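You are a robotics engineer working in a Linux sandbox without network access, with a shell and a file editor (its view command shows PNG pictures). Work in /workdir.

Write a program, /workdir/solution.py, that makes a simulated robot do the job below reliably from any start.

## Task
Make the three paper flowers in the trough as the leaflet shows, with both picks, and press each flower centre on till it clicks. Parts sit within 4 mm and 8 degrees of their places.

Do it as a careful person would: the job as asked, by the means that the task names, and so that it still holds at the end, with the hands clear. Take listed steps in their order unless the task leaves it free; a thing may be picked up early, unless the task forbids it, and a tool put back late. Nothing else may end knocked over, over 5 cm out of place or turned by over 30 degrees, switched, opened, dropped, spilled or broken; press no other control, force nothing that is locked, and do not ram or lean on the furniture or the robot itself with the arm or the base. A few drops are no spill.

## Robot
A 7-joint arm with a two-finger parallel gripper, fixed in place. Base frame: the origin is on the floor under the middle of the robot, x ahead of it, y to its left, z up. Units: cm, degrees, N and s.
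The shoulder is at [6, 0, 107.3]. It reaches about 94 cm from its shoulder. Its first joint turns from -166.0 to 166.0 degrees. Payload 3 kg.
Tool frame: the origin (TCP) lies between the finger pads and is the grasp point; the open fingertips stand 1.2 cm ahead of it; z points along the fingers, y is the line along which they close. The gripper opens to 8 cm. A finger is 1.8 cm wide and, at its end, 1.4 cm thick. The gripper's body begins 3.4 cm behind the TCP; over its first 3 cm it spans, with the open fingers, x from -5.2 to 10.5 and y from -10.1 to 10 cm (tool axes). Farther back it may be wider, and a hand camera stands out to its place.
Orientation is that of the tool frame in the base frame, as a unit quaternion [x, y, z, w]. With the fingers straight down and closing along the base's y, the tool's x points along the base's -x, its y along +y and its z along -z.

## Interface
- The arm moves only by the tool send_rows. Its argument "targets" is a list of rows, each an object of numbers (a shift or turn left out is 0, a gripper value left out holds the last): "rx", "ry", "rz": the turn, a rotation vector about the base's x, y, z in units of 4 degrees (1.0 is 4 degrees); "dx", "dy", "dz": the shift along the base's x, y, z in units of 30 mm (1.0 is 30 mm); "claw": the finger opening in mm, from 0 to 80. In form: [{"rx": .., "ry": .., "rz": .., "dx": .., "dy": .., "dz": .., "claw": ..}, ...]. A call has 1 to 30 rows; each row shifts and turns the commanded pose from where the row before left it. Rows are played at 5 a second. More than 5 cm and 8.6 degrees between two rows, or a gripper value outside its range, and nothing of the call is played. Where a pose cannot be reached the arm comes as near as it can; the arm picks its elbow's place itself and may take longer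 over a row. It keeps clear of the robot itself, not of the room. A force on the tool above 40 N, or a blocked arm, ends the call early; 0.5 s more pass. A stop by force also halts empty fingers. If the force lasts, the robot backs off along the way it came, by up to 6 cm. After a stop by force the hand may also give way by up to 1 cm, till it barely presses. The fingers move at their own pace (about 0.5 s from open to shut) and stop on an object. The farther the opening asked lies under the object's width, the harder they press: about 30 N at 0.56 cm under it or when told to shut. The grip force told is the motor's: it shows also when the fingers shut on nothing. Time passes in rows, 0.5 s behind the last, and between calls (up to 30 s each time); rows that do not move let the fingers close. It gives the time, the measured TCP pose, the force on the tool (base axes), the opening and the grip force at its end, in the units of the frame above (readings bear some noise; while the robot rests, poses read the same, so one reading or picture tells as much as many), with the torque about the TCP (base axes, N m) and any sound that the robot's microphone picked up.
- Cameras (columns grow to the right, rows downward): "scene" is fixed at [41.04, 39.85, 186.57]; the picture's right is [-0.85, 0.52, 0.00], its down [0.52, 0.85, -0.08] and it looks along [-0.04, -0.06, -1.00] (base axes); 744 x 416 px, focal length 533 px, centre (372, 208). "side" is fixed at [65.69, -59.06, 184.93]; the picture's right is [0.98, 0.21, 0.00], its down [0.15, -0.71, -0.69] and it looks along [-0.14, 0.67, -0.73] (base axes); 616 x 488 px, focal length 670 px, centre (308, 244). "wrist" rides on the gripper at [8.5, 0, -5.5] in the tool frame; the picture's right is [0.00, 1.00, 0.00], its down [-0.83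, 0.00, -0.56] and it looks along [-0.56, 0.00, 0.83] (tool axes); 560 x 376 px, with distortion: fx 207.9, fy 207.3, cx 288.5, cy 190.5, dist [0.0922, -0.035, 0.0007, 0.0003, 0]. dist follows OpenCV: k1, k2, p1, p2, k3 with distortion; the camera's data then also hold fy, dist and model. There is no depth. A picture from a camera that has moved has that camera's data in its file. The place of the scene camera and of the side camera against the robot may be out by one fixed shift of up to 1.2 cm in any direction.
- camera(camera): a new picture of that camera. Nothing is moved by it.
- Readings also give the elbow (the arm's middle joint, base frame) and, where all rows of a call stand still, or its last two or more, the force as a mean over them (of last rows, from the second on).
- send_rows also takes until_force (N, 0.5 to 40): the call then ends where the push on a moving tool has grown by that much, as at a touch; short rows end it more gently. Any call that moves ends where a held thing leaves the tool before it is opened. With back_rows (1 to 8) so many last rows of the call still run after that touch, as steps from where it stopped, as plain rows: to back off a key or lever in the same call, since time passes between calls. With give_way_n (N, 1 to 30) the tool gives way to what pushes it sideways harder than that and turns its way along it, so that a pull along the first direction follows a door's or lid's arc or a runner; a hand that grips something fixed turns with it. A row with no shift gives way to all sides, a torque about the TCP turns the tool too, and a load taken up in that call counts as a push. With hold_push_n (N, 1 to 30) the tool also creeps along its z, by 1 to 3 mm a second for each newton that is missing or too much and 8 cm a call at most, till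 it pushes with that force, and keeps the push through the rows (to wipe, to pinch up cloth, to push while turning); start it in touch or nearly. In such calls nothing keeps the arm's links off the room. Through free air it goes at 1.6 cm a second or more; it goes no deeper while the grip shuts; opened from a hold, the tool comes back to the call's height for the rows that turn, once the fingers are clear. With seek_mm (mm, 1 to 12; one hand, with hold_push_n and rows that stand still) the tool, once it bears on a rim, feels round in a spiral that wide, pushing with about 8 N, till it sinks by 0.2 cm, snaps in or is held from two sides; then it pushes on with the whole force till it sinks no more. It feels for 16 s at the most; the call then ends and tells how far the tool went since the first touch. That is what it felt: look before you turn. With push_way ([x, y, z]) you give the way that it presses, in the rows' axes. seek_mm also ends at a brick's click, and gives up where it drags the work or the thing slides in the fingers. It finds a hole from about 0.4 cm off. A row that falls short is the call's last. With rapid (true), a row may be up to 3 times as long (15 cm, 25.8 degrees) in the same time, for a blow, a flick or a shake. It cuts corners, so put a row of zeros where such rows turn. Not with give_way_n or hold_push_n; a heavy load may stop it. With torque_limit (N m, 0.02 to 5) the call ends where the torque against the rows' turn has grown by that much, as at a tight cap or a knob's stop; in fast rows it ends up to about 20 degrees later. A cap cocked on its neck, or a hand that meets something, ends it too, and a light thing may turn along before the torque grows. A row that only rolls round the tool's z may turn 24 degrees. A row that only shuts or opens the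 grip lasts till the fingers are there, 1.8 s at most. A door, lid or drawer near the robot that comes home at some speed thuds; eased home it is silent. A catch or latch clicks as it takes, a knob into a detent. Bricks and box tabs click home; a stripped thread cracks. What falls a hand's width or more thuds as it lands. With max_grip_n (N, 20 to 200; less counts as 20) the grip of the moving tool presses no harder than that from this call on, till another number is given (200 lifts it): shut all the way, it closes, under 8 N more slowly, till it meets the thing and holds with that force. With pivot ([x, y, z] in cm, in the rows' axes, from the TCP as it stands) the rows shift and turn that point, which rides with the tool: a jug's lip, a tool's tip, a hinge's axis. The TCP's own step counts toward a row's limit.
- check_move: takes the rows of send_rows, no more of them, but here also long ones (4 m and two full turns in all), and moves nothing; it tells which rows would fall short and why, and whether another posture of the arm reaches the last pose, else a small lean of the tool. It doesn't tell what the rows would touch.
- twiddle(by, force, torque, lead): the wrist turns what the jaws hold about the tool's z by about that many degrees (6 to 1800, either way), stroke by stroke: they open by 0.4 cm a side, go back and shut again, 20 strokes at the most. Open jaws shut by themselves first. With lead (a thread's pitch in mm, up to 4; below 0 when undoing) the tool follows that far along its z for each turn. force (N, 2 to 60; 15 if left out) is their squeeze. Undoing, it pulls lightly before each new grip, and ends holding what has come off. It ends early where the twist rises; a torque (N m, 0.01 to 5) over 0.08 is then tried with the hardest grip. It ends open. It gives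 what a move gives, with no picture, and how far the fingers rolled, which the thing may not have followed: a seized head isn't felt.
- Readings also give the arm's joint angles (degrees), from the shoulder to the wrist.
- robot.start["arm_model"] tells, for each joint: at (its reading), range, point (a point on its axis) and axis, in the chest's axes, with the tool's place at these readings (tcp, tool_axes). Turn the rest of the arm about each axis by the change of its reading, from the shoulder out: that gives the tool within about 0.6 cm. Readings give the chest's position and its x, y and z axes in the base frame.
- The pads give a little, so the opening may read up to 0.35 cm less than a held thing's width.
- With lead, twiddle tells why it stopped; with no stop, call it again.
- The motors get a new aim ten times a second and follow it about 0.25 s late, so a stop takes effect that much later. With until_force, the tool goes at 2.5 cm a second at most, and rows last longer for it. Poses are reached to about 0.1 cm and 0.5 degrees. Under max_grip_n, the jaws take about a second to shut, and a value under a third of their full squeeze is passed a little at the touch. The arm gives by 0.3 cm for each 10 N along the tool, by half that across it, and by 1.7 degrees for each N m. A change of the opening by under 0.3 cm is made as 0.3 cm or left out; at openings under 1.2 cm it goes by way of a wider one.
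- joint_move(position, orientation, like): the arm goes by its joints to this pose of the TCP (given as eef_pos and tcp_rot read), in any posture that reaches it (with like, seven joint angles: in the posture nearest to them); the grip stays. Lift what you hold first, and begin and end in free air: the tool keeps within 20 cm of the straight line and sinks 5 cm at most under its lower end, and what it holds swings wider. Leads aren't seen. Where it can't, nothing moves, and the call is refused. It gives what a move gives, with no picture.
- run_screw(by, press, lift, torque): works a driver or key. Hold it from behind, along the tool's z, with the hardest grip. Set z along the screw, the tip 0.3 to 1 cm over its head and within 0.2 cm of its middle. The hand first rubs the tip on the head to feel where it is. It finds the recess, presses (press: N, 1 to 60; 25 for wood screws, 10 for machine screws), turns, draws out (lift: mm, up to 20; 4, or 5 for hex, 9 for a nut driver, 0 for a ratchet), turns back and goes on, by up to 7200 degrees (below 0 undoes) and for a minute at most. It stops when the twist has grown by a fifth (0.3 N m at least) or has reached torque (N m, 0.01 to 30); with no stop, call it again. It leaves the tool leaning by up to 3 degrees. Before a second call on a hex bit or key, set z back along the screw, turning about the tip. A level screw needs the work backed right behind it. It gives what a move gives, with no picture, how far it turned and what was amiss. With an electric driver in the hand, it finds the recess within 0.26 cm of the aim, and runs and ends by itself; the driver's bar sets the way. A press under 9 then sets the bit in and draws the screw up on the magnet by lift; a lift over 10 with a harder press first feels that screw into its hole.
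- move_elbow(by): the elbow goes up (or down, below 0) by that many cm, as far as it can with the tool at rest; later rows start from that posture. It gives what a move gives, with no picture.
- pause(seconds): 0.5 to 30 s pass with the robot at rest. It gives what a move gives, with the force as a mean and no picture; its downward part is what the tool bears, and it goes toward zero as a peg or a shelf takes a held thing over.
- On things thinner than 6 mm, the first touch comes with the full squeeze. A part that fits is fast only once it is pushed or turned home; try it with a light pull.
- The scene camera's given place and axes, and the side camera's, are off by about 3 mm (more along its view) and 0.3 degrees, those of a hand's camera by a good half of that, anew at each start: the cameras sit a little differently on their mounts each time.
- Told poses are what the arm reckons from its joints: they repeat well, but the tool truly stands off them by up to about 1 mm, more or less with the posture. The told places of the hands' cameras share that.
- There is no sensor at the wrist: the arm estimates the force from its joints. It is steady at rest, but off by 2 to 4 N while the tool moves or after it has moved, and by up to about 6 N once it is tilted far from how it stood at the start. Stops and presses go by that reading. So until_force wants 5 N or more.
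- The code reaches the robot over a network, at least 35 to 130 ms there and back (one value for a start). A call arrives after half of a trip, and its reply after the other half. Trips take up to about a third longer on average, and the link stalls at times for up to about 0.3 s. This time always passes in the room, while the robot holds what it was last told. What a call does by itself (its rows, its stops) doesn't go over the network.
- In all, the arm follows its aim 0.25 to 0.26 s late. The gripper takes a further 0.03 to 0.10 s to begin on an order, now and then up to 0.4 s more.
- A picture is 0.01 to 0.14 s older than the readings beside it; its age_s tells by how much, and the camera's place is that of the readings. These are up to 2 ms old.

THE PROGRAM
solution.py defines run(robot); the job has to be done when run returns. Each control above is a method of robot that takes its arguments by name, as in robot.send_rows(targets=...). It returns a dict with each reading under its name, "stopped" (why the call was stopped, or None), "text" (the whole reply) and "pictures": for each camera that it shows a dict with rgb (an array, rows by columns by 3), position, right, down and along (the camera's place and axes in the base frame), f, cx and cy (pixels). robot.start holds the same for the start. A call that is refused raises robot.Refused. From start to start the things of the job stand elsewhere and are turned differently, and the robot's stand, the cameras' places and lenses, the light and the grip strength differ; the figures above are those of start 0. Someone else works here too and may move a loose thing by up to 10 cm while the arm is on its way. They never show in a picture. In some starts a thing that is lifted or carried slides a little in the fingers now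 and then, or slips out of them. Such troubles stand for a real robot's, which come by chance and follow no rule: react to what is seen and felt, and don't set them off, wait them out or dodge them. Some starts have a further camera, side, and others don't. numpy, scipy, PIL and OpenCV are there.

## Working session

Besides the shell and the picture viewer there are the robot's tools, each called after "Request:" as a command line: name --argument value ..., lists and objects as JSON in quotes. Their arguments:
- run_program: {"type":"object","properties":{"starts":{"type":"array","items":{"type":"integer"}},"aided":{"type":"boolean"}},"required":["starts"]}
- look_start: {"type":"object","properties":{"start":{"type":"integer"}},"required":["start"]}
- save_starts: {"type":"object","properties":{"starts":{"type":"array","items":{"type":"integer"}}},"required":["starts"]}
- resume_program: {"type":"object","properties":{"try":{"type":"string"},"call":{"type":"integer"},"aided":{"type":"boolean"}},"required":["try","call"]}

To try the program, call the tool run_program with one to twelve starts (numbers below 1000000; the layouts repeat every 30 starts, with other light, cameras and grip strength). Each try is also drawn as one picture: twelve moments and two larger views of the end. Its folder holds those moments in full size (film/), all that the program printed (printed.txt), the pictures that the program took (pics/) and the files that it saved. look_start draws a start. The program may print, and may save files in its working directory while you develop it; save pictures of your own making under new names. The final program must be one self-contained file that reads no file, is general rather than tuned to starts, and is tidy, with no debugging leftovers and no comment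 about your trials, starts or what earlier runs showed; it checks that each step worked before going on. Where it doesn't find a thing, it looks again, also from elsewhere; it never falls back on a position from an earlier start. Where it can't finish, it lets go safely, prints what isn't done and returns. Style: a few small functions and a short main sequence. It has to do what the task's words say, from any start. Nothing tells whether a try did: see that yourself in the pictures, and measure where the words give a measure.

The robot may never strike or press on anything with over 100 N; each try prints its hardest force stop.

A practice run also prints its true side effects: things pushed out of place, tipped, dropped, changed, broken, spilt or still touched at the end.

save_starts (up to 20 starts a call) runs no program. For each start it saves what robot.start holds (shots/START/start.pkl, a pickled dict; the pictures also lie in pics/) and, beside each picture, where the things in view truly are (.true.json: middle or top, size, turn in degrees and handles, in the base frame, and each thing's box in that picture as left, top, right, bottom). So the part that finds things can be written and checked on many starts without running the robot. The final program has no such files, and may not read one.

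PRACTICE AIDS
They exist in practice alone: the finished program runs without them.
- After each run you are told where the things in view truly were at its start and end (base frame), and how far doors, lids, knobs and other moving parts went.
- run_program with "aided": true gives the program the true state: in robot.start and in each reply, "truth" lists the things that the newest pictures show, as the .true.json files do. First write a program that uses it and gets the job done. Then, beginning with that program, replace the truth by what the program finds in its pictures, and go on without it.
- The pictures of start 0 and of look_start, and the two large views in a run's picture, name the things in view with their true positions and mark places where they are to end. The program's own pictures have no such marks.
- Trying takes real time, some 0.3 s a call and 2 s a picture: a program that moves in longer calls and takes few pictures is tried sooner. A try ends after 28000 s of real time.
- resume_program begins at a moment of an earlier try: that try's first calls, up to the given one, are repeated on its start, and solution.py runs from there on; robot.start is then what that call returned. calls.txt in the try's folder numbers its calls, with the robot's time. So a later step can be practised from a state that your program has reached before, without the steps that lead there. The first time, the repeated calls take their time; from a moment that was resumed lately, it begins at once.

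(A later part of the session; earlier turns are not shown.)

Request:
run_program --starts '[61,70,71,72,73,74,75,77,78,80]' --aided true

```text
start 61: the program ran to its end; ended at 723 s after 519 calls; force stops 0; side effects: none; picture: runs/036_start61/film.png
truly, at the start (base frame, cm): flower trough middle [48.9, 38.6, 77.4], turned -129.0 degrees; short stem middle [74.5, 27.7, 79.9], turned -41.0 degrees; leaf pair middle [25.1, 51.4, 76.7], turned -49.0 degrees; large petal ring middle [29.6, 70.3, 76.9], turned -39.0 degrees; small petal ring middle [30.5, 58.0, 76.8], turned -39.0 degrees; long stem middle [79.3, 23.4, 81.4], turned -41.0 degrees; leaf pair middle [18.6, 56.8, 76.7], turned -34.0 degrees; large petal ring middle [23.0, 75.7, 76.9], turned -39.0 degrees; small petal ring middle [23.9, 63.4, 76.8], turned -39.0 degrees; medium stem middle [69.6, 32.0, 80.6], turned -41.0 degrees; leaf pair middle [12.0, 62.1, 76.7], turned -19.0 degrees; large petal ring middle [36.3, 64.9, 76.9], turned -39.0 degrees; small petal ring middle [17.4, 68.7, 76.8], turned -39.0 degrees; heart pick middle [71.1, 18.7, 78.3], turned -41.0 degrees; butterfly pick middle [65.5, 23.6, 78.3], turned -41.0 degrees; flower centre middle [80.3, 14.2, 76.3], turned 88.0 degrees
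truly, at the end (base frame, cm): flower trough middle [48.9, 38.6, 77.4], turned -129.0 degrees; short stem middle [54.1, 44.1, 81.5], turned -25.0 degrees; leaf pair middle [49.3, 38.3, 81.5], turned -111.0 degrees; large petal ring middle [54.1, 44.1, 83.9], turned -68.0 degrees; small petal ring middle [30.5, 58.0, 76.8], turned -39.0 degrees; long stem middle [49.3, 38.3, 83.0], turned -30.0 degrees; leaf pair middle [44.6, 32.5, 81.5], turned -108.0 degrees; large petal ring middle [49.4, 38.3, 86.9], turned -96.0 degrees; small petal ring middle [23.9, 63.4, 76.8], turned -39.0 degrees; medium stem middle [44.6, 32.5, 82.2], turned -38.0 degrees; leaf pair middle [54.0, 44.1, 81.5], turned -107.0 degrees; large petal ring middle [44.6, 32.4, 85.4], turned -129.0 degrees; small petal ring middle [17.4, 68.7, 76.8], turned -39.0 degrees; heart pick middle [49.7, 42.8, 79.9], turned 51.0 degrees; butterfly pick middle [44.9, 37.0, 79.9], turned 52.0 degrees; flower centre middle [80.3, 14.2, 76.3], turned 88.0 degrees
Trying again: no room to take the white ring
Trying again: no room to take the white ring
Trying again: no room to take the white ring
Trying again: no room to take the white ring
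Trying again: no room to take the white ring
Trying again: no room to take the white ring
Trying again: no room to take the white ring
Trying again: no room to take the white ring
Trying again: no room to take the white ring
Not done (the white ring could not be set): white ring, orange ring, purple ring, yellow centre, brown centre, cream centre
calls 519 pics 149 cpu 50 done 11

start 70: the program ran to its end; ended at 972 s after 703 calls; force stops 0; side effects: none; picture: runs/036_start70/film.png
truly, at the start (base frame, cm): flower trough middle [56.4, 33.7, 77.4], turned 180.0 degrees; short stem middle [83.3, 24.7, 79.9], turned -38.0 degrees; leaf pair middle [35.8, 48.3, 76.7], turned -47.0 degrees; large petal ring middle [39.5, 67.4, 76.9], turned -37.0 degrees; small petal ring middle [40.9, 55.1, 76.8], turned -37.0 degrees; long stem middle [88.5, 20.8, 81.4], turned -38.0 degrees; leaf pair middle [29.0, 53.4, 76.7], turned -32.0 degrees; large petal ring middle [32.7, 72.5, 76.9], turned -37.0 degrees; small petal ring middle [34.1, 60.2, 76.8], turned -37.0 degrees; medium stem middle [78.2, 28.7, 80.6], turned -38.0 degrees; leaf pair middle [22.2, 58.5, 76.7], turned -17.0 degrees; large petal ring middle [46.4, 62.2, 76.9], turned -37.0 degrees; small petal ring middle [27.4, 65.2, 76.8], turned -37.0 degrees; heart pick middle [80.6, 15.5, 78.3], turned -38.0 degrees; butterfly pick middle [74.7, 20.1, 78.3], turned -38.0 degrees; flower centre middle [75.6, 14.6, 76.3], turned -79.0 degrees
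truly, at the end (base frame, cm): flower trough middle [56.4, 33.7, 77.4], turned 180.0 degrees; short stem middle [63.9, 33.0, 81.5], turned 88.0 degrees; leaf pair middle [63.9, 33.0, 81.5], turned -159.0 degrees; large petal ring middle [63.9, 33.0, 83.5], turned -180.0 degrees; small petal ring middle [63.9, 33.1, 84.3], turned -119.0 degrees; long stem middle [56.4, 33.1, 83.0], turned 29.0 degrees; leaf pair middle [56.4, 33.1, 81.5], turned -159.0 degrees; large petal ring middle [56.4, 33.1, 86.9], turned -108.0 degrees; small petal ring middle [56.4, 33.1, 87.7], turned -44.0 degrees; medium stem middle [48.9, 33.1, 82.2], turned -46.0 degrees; leaf pair middle [48.8, 33.1, 81.5], turned -161.0 degrees; large petal ring middle [48.8, 33.1, 85.4], turned 179.0 degrees; small petal ring middle [48.8, 33.1, 86.2], turned -109.0 degrees; heart pick middle [60.1, 35.7, 79.9], turned 0.0 degrees; butterfly pick middle [52.6, 35.7, 79.9], turned -1.0 degrees; flower centre middle [63.9, 33.1, 85.9], turned -69.0 degrees
calls 703 pics 192 cpu 56 done 17

start 71: the program ran to its end; ended at 994 s after 726 calls; force stops 0; side effects: none; picture: runs/036_start71/film.png
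truly, at the start (base frame, cm): flower trough middle [62.1, -2.7, 77.4], turned 137.0 degrees; short stem middle [70.6, -33.5, 79.9], turned -90.0 degrees; leaf pair middle [53.6, 17.1, 76.7], turned -101.0 degrees; large petal ring middle [71.3, 25.2, 76.9], turned -91.0 degrees; small petal ring middle [62.1, 16.9, 76.8], turned -91.0 degrees; long stem middle [70.6, -40.0, 81.4], turned -90.0 degrees; leaf pair middle [53.8, 25.6, 76.7], turned -86.0 degrees; large petal ring middle [71.4, 33.7, 76.9], turned -91.0 degrees; small petal ring middle [62.3, 25.4, 76.8], turned -91.0 degrees; medium stem middle [70.6, -27.0, 80.6], turned -90.0 degrees; leaf pair middle [54.0, 34.1, 76.7], turned -71.0 degrees; large petal ring middle [71.1, 16.7, 76.9], turned -91.0 degrees; small petal ring middle [62.5, 33.8, 76.8], turned -91.0 degrees; heart pick middle [61.6, -37.0, 78.3], turned -90.0 degrees; butterfly pick middle [61.6, -29.5, 78.3], turned -90.0 degrees; flower centre middle [59.2, -41.6, 76.3], turned 111.0 degrees
truly, at the end (base frame, cm): flower trough middle [62.1, -2.7, 77.4], turned 137.0 degrees; short stem middle [67.2, -8.2, 81.5], turned -107.0 degrees; leaf pair middle [67.3, -8.2, 81.5], turned -26.0 degrees; large petal ring middle [67.2, -8.2, 83.7], turned 136.0 degrees; small petal ring middle [67.3, -8.1, 84.4], turned -164.0 degrees; long stem middle [61.7, -3.1, 83.0], turned -69.0 degrees; leaf pair middle [61.7, -3.2, 81.5], turned 161.0 degrees; large petal ring middle [61.7, -3.2, 86.9], turned -115.0 degrees; small petal ring middle [61.7, -3.2, 87.7], turned -87.0 degrees; medium stem middle [56.2, 1.9, 82.2], turned -12.0 degrees; leaf pair middle [56.2, 1.9, 81.5], turned 156.0 degrees; large petal ring middle [56.1, 2.0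, 85.4], turned 138.0 degrees; small petal ring middle [56.2, 2.0, 86.2], turned -8.0 degrees; heart pick middle [66.2, -3.7, 79.9], turned -42.0 degrees; butterfly pick middle [60.7, 1.3, 79.9], turned -43.0 degrees; flower centre middle [67.2, -8.2, 85.9], turned 114.0 degrees
Trying again: the centre did not click
calls 726 pics 191 cpu 61 done 17

start 72: the program ran to its end; ended at 879 s after 708 calls; force stops 0; side effects: none; picture: runs/036_start72/film.png
truly, at the start (base frame, cm): flower trough middle [43.8, 37.0, 77.4], turned 129.0 degrees; short stem middle [72.9, 25.1, 79.9], turned -46.0 degrees; leaf pair middle [24.3, 52.0, 76.7], turned -57.0 degrees; large petal ring middle [31.4, 70.1, 76.9], turned -47.0 degrees; small petal ring middle [30.6, 57.7, 76.8], turned -47.0 degrees; long stem middle [77.4, 20.5, 81.4], turned -46.0 degrees; leaf pair middle [18.6, 58.2, 76.7], turned -42.0 degrees; large petal ring middle [25.7, 76.3, 76.9], turned -47.0 degrees; small petal ring middle [24.8, 64.0, 76.8], turned -47.0 degrees; medium stem middle [68.3, 29.7, 80.6], turned -46.0 degrees; leaf pair middle [12.8, 64.5, 76.7], turned -27.0 degrees; large petal ring middle [37.3, 63.8, 76.9], turned -47.0 degrees; small petal ring middle [19.1, 70.2, 76.8], turned -47.0 degrees; heart pick middle [68.9, 16.3, 78.3], turned -46.0 degrees; butterfly pick middle [63.6, 21.7, 78.3], turned -46.0 degrees; flower centre middle [72.4, 11.7, 76.3], turned -135.0 degrees
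truly, at the end (base frame, cm): flower trough middle [43.8, 37.0, 77.4], turned 129.0 degrees; short stem middle [48.0, 30.8, 81.5], turned 0.0 degrees; leaf pair middle [48.0, 30.9, 81.5], turned -34.0 degrees; large petal ring middle [48.0, 30.8, 83.9], turned -50.0 degrees; small petal ring middle [48.1, 30.8, 84.7], turned -48.0 degrees; long stem middle [43.3, 36.7, 83.0], turned -24.0 degrees; leaf pair middle [43.3, 36.7, 81.5], turned -33.0 degrees; large petal ring middle [43.4, 36.7, 86.9], turned -87.0 degrees; small petal ring middle [43.3, 36.7, 87.7], turned -95.0 degrees; medium stem middle [38.6, 42.5, 82.2], turned -22.0 degrees; leaf pair middle [38.6, 42.5, 81.5], turned -31.0 degrees; large petal ring middle [38.7, 42.5, 85.4], turned -15.0 degrees; small petal ring middle [38.7, 42.4, 86.2], turned -87.0 degrees; heart pick middle [47.7, 35.4, 79.9], turned -51.0 degrees; butterfly pick middle [43.0, 41.2, 79.9], turned -51.0 degrees; flower centre middle [48.0, 30.8, 85.9], turned -178.0 degrees
Trying again: the purple ring was not felt
calls 708 pics 185 cpu 57 done 17

start 73: the program ran to its end; ended at 948 s after 728 calls; force stops 0; side effects: none; picture: runs/036_start73/film.png
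truly, at the start (base frame, cm): flower trough middle [48.9, 39.6, 77.4], turned 8.0 degrees; short stem middle [77.9, 24.0, 79.9], turned -50.0 degrees; leaf pair middle [31.0, 46.6, 76.7], turned -50.0 degrees; large petal ring middle [35.7, 65.5, 76.9], turned -40.0 degrees; small petal ring middle [36.5, 53.2, 76.8], turned -40.0 degrees; long stem middle [82.1, 19.0, 81.4], turned -50.0 degrees; leaf pair middle [24.5, 52.1, 76.7], turned -35.0 degrees; large petal ring middle [29.2, 70.9, 76.9], turned -40.0 degrees; small petal ring middle [29.9, 58.6, 76.8], turned -40.0 degrees; medium stem middle [73.8, 29.0, 80.6], turned -50.0 degrees; leaf pair middle [18.0, 57.5, 76.7], turned -20.0 degrees; large petal ring middle [42.3, 60.0, 76.9], turned -40.0 degrees; small petal ring middle [23.5, 64.0, 76.8], turned -40.0 degrees; heart pick middle [73.2, 15.5, 78.3], turned -50.0 degrees; butterfly pick middle [68.4, 21.3, 78.3], turned -50.0 degrees; flower centre middle [72.0, 0.8, 76.3], turned 175.0 degrees
truly, at the end (base frame, cm): flower trough middle [48.9, 39.6, 77.4], turned 8.0 degrees; short stem middle [41.4, 39.1, 81.5], turned 37.0 degrees; leaf pair middle [41.4, 39.1, 81.5], turned -151.0 degrees; large petal ring middle [41.5, 39.2, 83.9], turned 9.0 degrees; small petal ring middle [41.4, 39.1, 84.7], turned -177.0 degrees; long stem middle [48.9, 40.2, 83.0], turned 8.0 degrees; leaf pair middle [48.9, 40.2, 81.5], turned -153.0 degrees; large petal ring middle [48.9, 40.2, 86.9], turned -99.0 degrees; small petal ring middle [48.8, 40.2, 87.7], turned -127.0 degrees; medium stem middle [56.3, 41.3, 82.2], turned -69.0 degrees; leaf pair middle [56.3, 41.3, 81.5], turned -154.0 degrees; large petal ring middle [56.2, 41.3, 85.4], turned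 -136.0 degrees; small petal ring middle [56.3, 41.3, 86.2], turned -136.0 degrees; heart pick middle [45.6, 37.1, 79.9], turned 8.0 degrees; butterfly pick middle [53.0, 38.2, 79.9], turned 8.0 degrees; flower centre middle [41.4, 39.1, 85.9], turned -144.0 degrees
Trying again: the green leaves did not go in
calls 728 pics 191 cpu 56 done 17

start 74: the program ran to its end; ended at 928 s after 742 calls; force stops 0; side effects: none; picture: runs/036_start74/film.png
truly, at the start (base frame, cm): flower trough middle [51.9, 45.1, 77.4], turned 144.0 degrees; short stem middle [77.6, 30.5, 79.9], turned -39.0 degrees; leaf pair middle [27.7, 53.0, 76.7], turned -63.0 degrees; large petal ring middle [36.4, 70.4, 76.9], turned -53.0 degrees; small petal ring middle [34.4, 58.2, 76.8], turned -53.0 degrees; long stem middle [82.7, 26.5, 81.4], turned -39.0 degrees; leaf pair middle [22.5, 59.8, 76.7], turned -48.0 degrees; large petal ring middle [31.3, 77.2, 76.9], turned -53.0 degrees; small petal ring middle [29.3, 64.9, 76.8], turned -53.0 degrees; medium stem middle [72.6, 34.6, 80.6], turned -39.0 degrees; leaf pair middle [17.4, 66.6, 76.7], turned -33.0 degrees; large petal ring middle [41.6, 63.6, 76.9], turned -53.0 degrees; small petal ring middle [24.2, 71.7, 76.8], turned -53.0 degrees; heart pick middle [74.7, 21.3, 78.3], turned -39.0 degrees; butterfly pick middle [68.9, 26.0, 78.3], turned -39.0 degrees; flower centre middle [79.3, 14.8, 76.3], turned 143.0 degrees
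truly, at the end (base frame, cm): flower trough middle [51.9, 45.1, 77.4], turned 144.0 degrees; short stem middle [57.6, 40.2, 81.5], turned 21.0 degrees; leaf pair middle [57.6, 40.2, 81.5], turned -17.0 degrees; large petal ring middle [57.6, 40.2, 83.9], turned -35.0 degrees; small petal ring middle [57.6, 40.1, 84.7], turned -33.0 degrees; long stem middle [51.6, 44.7, 83.0], turned 19.0 degrees; leaf pair middle [51.6, 44.6, 81.5], turned -16.0 degrees; large petal ring middle [51.6, 44.7, 86.9], turned -72.0 degrees; small petal ring middle [51.6, 44.7, 87.7], turned -81.0 degrees; medium stem middle [45.6, 49.1, 82.2], turned -10.0 degrees; leaf pair middle [45.6, 49.1, 81.5], turned 160.0 degrees; large petal ring middle [45.7, 49.1, 85.1], turned 2.0 degrees; small petal ring middle [45.6, 49.1, 85.8], turned -70.0 degrees; heart pick middle [56.2, 44.5, 79.9], turned -37.0 degrees; butterfly pick middle [50.1, 49.0, 79.9], turned -37.0 degrees; flower centre middle [57.6, 40.2, 85.9], turned 152.0 degrees
calls 742 pics 183 cpu 62 done 17

start 75: the program ran to its end; ended at 921 s after 688 calls; force stops 0; side effects: none; picture: runs/036_start75/film.png
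truly, at the start (base frame, cm): flower trough middle [53.4, 32.9, 77.4], turned 163.0 degrees; short stem middle [80.7, 19.2, 79.9], turned -45.0 degrees; leaf pair middle [34.7, 42.9, 76.7], turned -55.0 degrees; large petal ring middle [40.9, 61.3, 76.9], turned -45.0 degrees; small petal ring middle [40.6, 49.0, 76.8], turned -45.0 degrees; long stem middle [85.3, 14.6, 81.4], turned -45.0 degrees; leaf pair middle [28.6, 48.9, 76.7], turned -40.0 degrees; large petal ring middle [34.8, 67.3, 76.9], turned -45.0 degrees; small petal ring middle [34.6, 54.9, 76.8], turned -45.0 degrees; medium stem middle [76.1, 23.8, 80.6], turned -45.0 degrees; leaf pair middle [22.5, 54.8, 76.7], turned -25.0 degrees; large petal ring middle [47.0, 55.3, 76.9], turned -45.0 degrees; small petal ring middle [28.6, 60.8, 76.8], turned -45.0 degrees; heart pick middle [76.8, 10.3, 78.3], turned -45.0 degrees; butterfly pick middle [71.5, 15.6, 78.3], turned -45.0 degrees; flower centre middle [67.5, 0.1, 76.3], turned 3.0 degrees
truly, at the end (base frame, cm): flower trough middle [53.4, 32.9, 77.4], turned 163.0 degrees; short stem middle [60.4, 30.2, 81.5], turned 40.0 degrees; leaf pair middle [60.4, 30.2, 81.5], turned 5.0 degrees; large petal ring middle [60.4, 30.2, 83.9], turned -16.0 degrees; small petal ring middle [60.4, 30.2, 84.7], turned -75.0 degrees; long stem middle [53.3, 32.3, 83.0], turned -3.0 degrees; leaf pair middle [53.2, 32.3, 81.5], turned -177.0 degrees; large petal ring middle [53.3, 32.4, 86.9], turned -52.0 degrees; small petal ring middle [53.3, 32.4, 87.7], turned -60.0 degrees; medium stem middle [46.0, 34.5, 82.2], turned 13.0 degrees; leaf pair middle [46.0, 34.5, 81.5], turned -178.0 degrees; large petal ring middle [46.1, 34.5, 85.4], turned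 -55.0 degrees; small petal ring middle [46.1, 34.4, 86.2], turned -54.0 degrees; heart pick middle [57.6, 33.8, 79.9], turned -17.0 degrees; butterfly pick middle [50.4, 35.9, 79.9], turned -16.0 degrees; flower centre middle [60.4, 30.2, 85.9], turned 36.0 degrees
Trying again: the cream centre did not go in
calls 688 pics 190 cpu 60 done 17

start 77: the program ran to its end; ended at 393 s after 269 calls; force stops 0; side effects: none; picture: runs/036_start77/film.png
truly, at the start (base frame, cm): flower trough middle [49.1, 50.6, 77.4], turned -126.0 degrees; short stem middle [77.0, 32.3, 79.9], turned -42.0 degrees; leaf pair middle [28.9, 53.3, 76.7], turned -58.0 degrees; large petal ring middle [36.1, 71.3, 76.9], turned -48.0 degrees; small petal ring middle [35.2, 59.0, 76.8], turned -48.0 degrees; long stem middle [81.9, 27.9, 81.4], turned -42.0 degrees; leaf pair middle [23.2, 59.5, 76.7], turned -43.0 degrees; large petal ring middle [30.4, 77.6, 76.9], turned -48.0 degrees; small petal ring middle [29.5, 65.3, 76.8], turned -48.0 degrees; medium stem middle [72.1, 36.6, 80.6], turned -42.0 degrees; leaf pair middle [17.5, 65.8, 76.7], turned -28.0 degrees; large petal ring middle [41.9, 65.0, 76.9], turned -48.0 degrees; small petal ring middle [23.8, 71.5, 76.8], turned -48.0 degrees; heart pick middle [73.6, 23.2, 78.3], turned -42.0 degrees; butterfly pick middle [68.0, 28.2, 78.3], turned -42.0 degrees; flower centre middle [61.1, 20.5, 76.3], turned -137.0 degrees
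truly, at the end (base frame, cm): flower trough middle [49.1, 50.6, 77.4], turned -126.0 degrees; short stem middle [77.0, 32.3, 79.9], turned -42.0 degrees; leaf pair middle [28.9, 53.3, 76.7], turned -58.0 degrees; large petal ring middle [36.1, 71.3, 76.9], turned -48.0 degrees; small petal ring middle [35.2, 59.0, 76.8], turned -48.0 degrees; long stem middle [81.9, 27.9, 81.4], turned -42.0 degrees; leaf pair middle [23.2, 59.5, 76.7], turned -43.0 degrees; large petal ring middle [30.4, 77.6, 76.9], turned -48.0 degrees; small petal ring middle [29.5, 65.3, 76.8], turned -48.0 degrees; medium stem middle [72.1, 36.6, 80.6], turned -42.0 degrees; leaf pair middle [17.5, 65.8, 76.7], turned -28.0 degrees; large petal ring middle [41.9, 65.0, 76.9], turned -48.0 degrees; small petal ring middle [23.8, 71.5, 76.8], turned -48.0 degrees; heart pick middle [49.7, 54.8, 79.9], turned 54.0 degrees; butterfly pick middle [34.1, 46.3, 75.1], turned 113.0 degrees; flower centre middle [61.1, 20.5, 76.3], turned -137.0 degrees
Trying again: the teal pick did not go in
Trying again: the teal pick did not go in
Trying again: no room to take the teal pick
Trying again: no room to take the teal pick
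Trying again: no room to take the teal pick
Trying again: no room to take the teal pick
Trying again: no room to take the teal pick
Trying again: no room to take the teal pick
Not done (the teal pick could not be set): teal pick, dark green stem, light brown stem, light green stem, green leaves, green leaves, green leaves, pink ring, yellow ring, blue ring, white ring, orange ring, purple ring, yellow centre, brown centre, cream centre
calls 269 pics 79 cpu 18 done 1

start 78: the program ran to its end; ended at 1593 s after 891 calls; force stops 0; side effects: none; picture: runs/036_start78/film.png
truly, at the start (base frame, cm): flower trough middle [46.8, 42.1, 77.4], turned -124.0 degrees; short stem middle [78.0, 30.3, 79.9], turned -43.0 degrees; leaf pair middle [26.8, 59.4, 76.7], turned -55.0 degrees; large petal ring middle [33.1, 77.8, 76.9], turned -45.0 degrees; small petal ring middle [32.8, 65.4, 76.8], turned -45.0 degrees; long stem middle [82.7, 25.9, 81.4], turned -43.0 degrees; leaf pair middle [20.8, 65.4, 76.7], turned -40.0 degrees; large petal ring middle [27.1, 83.8, 76.9], turned -45.0 degrees; small petal ring middle [26.8, 71.4, 76.8], turned -45.0 degrees; medium stem middle [73.2, 34.8, 80.6], turned -43.0 degrees; leaf pair middle [14.8, 71.4, 76.7], turned -25.0 degrees; large petal ring middle [39.2, 71.7, 76.9], turned -45.0 degrees; small petal ring middle [20.8, 77.4, 76.8], turned -45.0 degrees; heart pick middle [74.3, 21.4, 78.3], turned -43.0 degrees; butterfly pick middle [68.9, 26.5, 78.3], turned -43.0 degrees; flower centre middle [63.9, 11.9, 76.3], turned 104.0 degrees
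truly, at the end (base frame, cm): flower trough middle [46.8, 42.1, 77.4], turned -124.0 degrees; short stem middle [51.4, 48.0, 81.5], turned -20.0 degrees; leaf pair middle [26.8, 59.4, 76.7], turned -55.0 degrees; large petal ring middle [33.1, 77.8, 76.9], turned -45.0 degrees; small petal ring middle [32.8, 65.4, 76.8], turned -45.0 degrees; long stem middle [47.3, 41.8, 83.0], turned 55.0 degrees; leaf pair middle [20.8, 65.4, 76.7], turned -40.0 degrees; large petal ring middle [27.1, 83.8, 76.9], turned -45.0 degrees; small petal ring middle [26.8, 71.4, 76.8], turned -45.0 degrees; medium stem middle [43.1, 35.6, 82.2], turned 10.0 degrees; leaf pair middle [14.8, 71.4, 76.7], turned -25.0 degrees; large petal ring middle [39.2, 71.7, 76.9], turned -45.0 degrees; small petal ring middle [20.8, 77.4, 76.8], turned -45.0 degrees; heart pick middle [47.2, 46.3, 79.9], turned 57.0 degrees; butterfly pick middle [43.0, 40.1, 79.9], turned 56.0 degrees; flower centre middle [63.9, 11.9, 76.3], turned 104.0 degrees
Trying again: no room to take the green leaves
Trying again: the green leaves was not found
Trying again: the green leaves was not found
Trying again: the green leaves was not found
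Trying again: the green leaves was not found
Trying again: the green leaves was not found
Trying again: the green leaves was not found
Trying again: the green leaves was not found
Trying again: the green leaves was not found
Not done (the green leaves could not be set): green leaves, green leaves, green leaves, pink ring, yellow ring, blue ring, white ring, orange ring, purple ring, yellow centre, brown centre, cream centre
calls 891 pics 367 cpu 49 done 5

start 80: the program ran to its end; ended at 876 s after 753 calls; force stops 0; side effects: none; picture: runs/036_start80/film.png
truly, at the start (base frame, cm): flower trough middle [50.7, 39.9, 77.4], turned 55.0 degrees; short stem middle [80.7, 19.2, 79.9], turned -45.0 degrees; leaf pair middle [31.4, 44.3, 76.7], turned -56.0 degrees; large petal ring middle [38.0, 62.6, 76.9], turned -46.0 degrees; small petal ring middle [37.5, 50.3, 76.8], turned -46.0 degrees; long stem middle [85.3, 14.6, 81.4], turned -45.0 degrees; leaf pair middle [25.5, 50.4, 76.7], turned -41.0 degrees; large petal ring middle [32.0, 68.7, 76.9], turned -46.0 degrees; small petal ring middle [31.5, 56.3, 76.8], turned -46.0 degrees; medium stem middle [76.1, 23.8, 80.6], turned -45.0 degrees; leaf pair middle [19.5, 56.5, 76.7], turned -26.0 degrees; large petal ring middle [44.0, 56.5, 76.9], turned -46.0 degrees; small petal ring middle [25.7, 62.4, 76.8], turned -46.0 degrees; heart pick middle [76.8, 10.3, 78.3], turned -45.0 degrees; butterfly pick middle [71.5, 15.6, 78.3], turned -45.0 degrees; flower centre middle [85.3, 4.9, 76.3], turned -157.0 degrees
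truly, at the end (base frame, cm): flower trough middle [50.7, 39.9, 77.4], turned 55.0 degrees; short stem middle [45.9, 34.1, 81.5], turned -50.0 degrees; leaf pair middle [45.9, 34.1, 81.5], turned -104.0 degrees; large petal ring middle [45.9, 34.1, 83.9], turned -64.0 degrees; small petal ring middle [45.9, 34.1, 84.7], turned -67.0 degrees; long stem middle [50.1, 40.2, 83.0], turned 16.0 degrees; leaf pair middle [50.2, 40.2, 81.5], turned -106.0 degrees; large petal ring middle [50.2, 40.2, 86.9], turned -88.0 degrees; small petal ring middle [50.2, 40.3, 87.7], turned -34.0 degrees; medium stem middle [54.5, 46.3, 82.2], turned -32.0 degrees; leaf pair middle [54.5, 46.3, 81.5], turned -107.0 degrees; large petal ring middle [54.5, 46.2, 85.4], turned -91.0 degrees; small petal ring middle [54.5, 46.2, 86.2], turned -91.0 degrees; heart pick middle [50.2, 35.6, 79.9], turned 55.0 degrees; butterfly pick middle [54.5, 41.8, 79.9], turned 55.0 degrees; flower centre middle [45.9, 34.1, 85.9], turned -85.0 degrees
calls 753 pics 188 cpu 66 done 17
```

```bash
cd /workdir; f() { grep -vE '^    #.*gap [0-9.]+ [0-9.]+$' | cut -c1-${1:-175}; }; echo 61; grep -m1 -B14 "TROUBLE" runs/036_start61/log.txt | f; echo 78;  grep -m1 -B16 "TROUBLE" runs/036_start78/log.txt | f; echo 70; awk '/PLAN yellow centre/,/PLAN brown centre/' runs/036_start70/log.txt | cut -c1-150 | grep -v "base\|stem" | tail -32
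```

```text
61
 p116 base trough 0.81 [48.9  38.74 74.87] yaw -129.0 tilt 0.0 | err [ 0.    0.14 -0.11] yaw -0.0 true tilt 0
 p116 stem light brown stem 0.00 [44.65 32.53 76.94] yaw -129.9 tilt 0.1 | err [ 0.05  0.04 -0.11] yaw -0.0 true tilt 0
 p116 check blue ring 0.95 [44.67 32.52 84.88] yaw -128.2 tilt 2.8 | err [0.04 0.05 0.07] yaw 0.8 true tilt 3
sits blue ring 0.04 1.7
 p117 found white ring 0.90 [30.62 58.07 76.3 ] yaw 21.0 tilt 0.0 | err [0.12 0.07 0.03] yaw 0.0 true tilt 0
 p117 found orange ring 0.79 [24.03 63.46 76.3 ] yaw 5.8 tilt 0.0 | err [0.13 0.06 0.03] yaw -0.2 true tilt 0
 p117 found purple ring 0.86 [17.37 68.87 76.3 ] yaw 31.9 tilt 0.0 | err [0.04 0.21 0.02] yaw -1.1 true tilt 0
#421 PLAN white ring 35.00 None
#421 PLAN white ring 35.00 None
#421 PLAN white ring 35.00 None
#421 PLAN white ring 35.00 None
#421 PLAN white ring 35.00 None
#421 PLAN white ring 35.00 None
TROUBLE no room to take the white ring
78
 p47 found green leaves 0.73 [26.9  59.31 76.3 ] yaw 125.0 tilt 0.0 | err [ 0.1  -0.09  0.08] yaw -0.0 true tilt 0
 p47 found green leaves 0.70 [20.87 65.32 76.3 ] yaw 140.1 tilt 0.0 | err [ 0.07 -0.08  0.08] yaw 0.1 true tilt 0
 p47 found green leaves 0.63 [14.84 71.31 76.3 ] yaw 154.8 tilt 0.0 | err [ 0.04 -0.09  0.08] yaw -0.2 true tilt 0
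 p47 found pink ring 0.90 [33.22 77.7  76.3 ] yaw 14.5 tilt 0.0 | err [ 0.12 -0.1  -0.02] yaw -0.5 true tilt 0
 p47 found yellow ring 0.86 [27.21 83.65 76.3 ] yaw 27.4 tilt 0.0 | err [ 0.11 -0.15 -0.02] yaw 0.4 true tilt 0
 p47 found blue ring 0.69 [39.26 71.71 76.3 ] yaw 27.0 tilt 0.0 | err [ 0.15  0.06 -0.02] yaw 0.0 true tilt 0
 p47 found white ring 0.93 [32.89 65.34 76.3 ] yaw 15.4 tilt 0.0 | err [ 0.09 -0.06  0.03] yaw 0.4 true tilt 0
 p47 found orange ring 0.82 [26.88 71.34 76.3 ] yaw -0.2 tilt 0.0 | err [ 0.08 -0.06  0.03] yaw -0.2 true tilt 0
 p47 found purple ring 0.90 [20.87 77.28 76.3 ] yaw 27.4 tilt 0.0 | err [ 0.13 -0.08  0.03] yaw 0.4 true tilt 0
#194 PLAN green leaves 35.00 None
#194 PLAN green leaves 35.00 None
#194 PLAN green leaves 35.00 None
#194 PLAN green leaves 35.00 None
#194 PLAN green leaves 35.00 None
#194 PLAN green leaves 35.00 None
TROUBLE no room to take the green leaves
70
    #582 t802 n10 [70.49 31.19 91.69] h74 e[-0.02  0.02 -0.01] F[-0.4, -0.5, -1.3] gap 3.01 0.0
    #583 t803 n1 [70.49 31.18 90.54] h74 e[-0.02  0.01  0.04] F[0.2, -0.8, -1.0] gap 2.38 0.0
 p161 close yellow centre 0.98 [63.86 33.04 84.97] yaw 179.5 tilt 0.5 | err [-0.04  0.04 -0.13] yaw 0.0 true tilt 0
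    #585 t806 n3 [63.89 33.05 90.5 ] h74 e[0.12 0.03 0.03] F[0.3, -0.2, -0.9] gap 2.38 0.1
    #586 t806 n1 [63.86 33.06 90.51] h74 e[0.09 0.04 0.04] F[0.1, -0.1, -0.8] gap 2.38 0.0
 p162 close yellow centre 1.00 [63.84 33.07 84.94] yaw 179.4 tilt 0.1 | err [-0.06  0.07 -0.16] yaw -0.0 true tilt 0
    #588 t808 n1 [63.89 33.03 88.42] h74 e[ 0.05 -0.04 -0.02] F[0.1, -0.4, -0.7] gap 2.38 0.1
    #589 t809 n3 [63.92 33.03 86.48] h74 e[ 0.08 -0.04  0.04] F[0.8, -0.2, -1.0] gap 2.38 0.0
    #590 t812 n9 [63.91 33.08 86.41] h74 e[ 0.07  0.01 -0.03] F[0.0, -0.1, -0.6] gap 2.38 0.2
    #591 t813 n1 [63.91 33.08 86.41] h74 e[ 0.07  0.01 -0.03] F[0.0, -0.1, -0.6] gap 1.48 25.3
    #592 t815 n8 [63.94 33.07 86.42] h79 e[ 0.1  -0.   -0.02] F[-0.4, -0.5, -0.5] gap 1.48 25.3
    #593 t816 n1 [63.94 33.06 86.43] h79 e[ 0.1  -0.01 -0.01] F[-0.4, -0.3, -0.6] gap 2.39 0.2
    #594 t818 n4 [63.93 33.09 89.44] h79 e[0.09 0.02 0.  ] F[-0.3, -0.2, -0.5] gap 2.39 0.2
    #595 t819 n1 [63.92 33.03 91.72] h79 e[ 0.08 -0.04  0.02] F[-0.3, -1.3, -0.3] gap 2.39 0.1
    #596 t821 n10 [62.09 32.08 92.97] h29 e[ 0.05  0.04 -0.03] F[0.6, 0.0, -0.2] gap 7.99 0.1
 p163 check yellow centre 0.97 [63.79 33.04 85.02] yaw 180.0 tilt 0.6 | err [-0.12 -0.07 -0.08] yaw 0.0 true tilt 0
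    #598 t823 n1 [62.09 31.96 92.98] h29 e[ 0.1  -0.03 -0.02] F[0.4, 0.2, 0.0] gap 7.99 0.0
 p164 check pink ring 0.85 [63.79 33.03 83.  ] yaw -179.7 tilt 0.5 | err [-0.12 -0.07 -0.02] yaw 0.3 true tilt 0
sits yellow centre -0.04 0.2
    #600 t826 n8 [ 73.96  15.17 100.96] h13 e[ 0.08  0.07 -0.04] F[2.0, 1.4, -0.3] gap 7.99 0.0
 p165 racks 0.92 [79.4  16.36 74.97] yaw 142.5 tilt 0.0 
    #602 t829 n6 [71.62 25.29 94.99] h-16 e[ 0.02 -0.05 -0.01] F[0.4, -1.6, 0.7] gap 7.99 0.0
    #604 t833 n15 [72.81 22.07 95.07] h55 e[ 0.06 -0.06  0.07] F[1.1, 0.6, -1.2] gap 7.99 0.0
 p167 found brown centre 0.60 [74.46 24.59 75.56] yaw -0.3 tilt 0.1 
 p167 found cream centre 0.72 [79.22 22.91 75.57] yaw 1.4 tilt 0.0 
    #606 t840 n15 [76.89 23.88 91.66] h-15 e[ 0.09 -0.08 -0.04] F[0.7, -0.6, -1.2] gap 7.99 0.0
    #607 t841 n3 [76.82 23.91 82.98] h-15 e[ 0.02 -0.05 -0.02] F[-0.2, 0.7, -1.6] gap 7.99 0.1
    #609 t843 n3 [76.83 23.96 91.72] h-15 e[ 0.03 -0.    0.02] F[-1.1, -0.8, -2.6] gap 7.99 0.2
    #610 t846 n15 [75.93 26.56 91.72] h55 e[ 0.07 -0.01  0.02] F[0.3, 0.3, -0.4] gap 7.99 0.0
    #611 t848 n3 [75.94 26.57 83.01] h55 e[ 0.08 -0.    0.01] F[0.7, -1.9, -0.3] gap 7.99 0.2
 p169 close brown centre 0.92 [74.47 24.61 75.54] yaw 0.5 tilt 0.2 
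#612 PLAN brown centre 1.95 heading 90 lean 0
```

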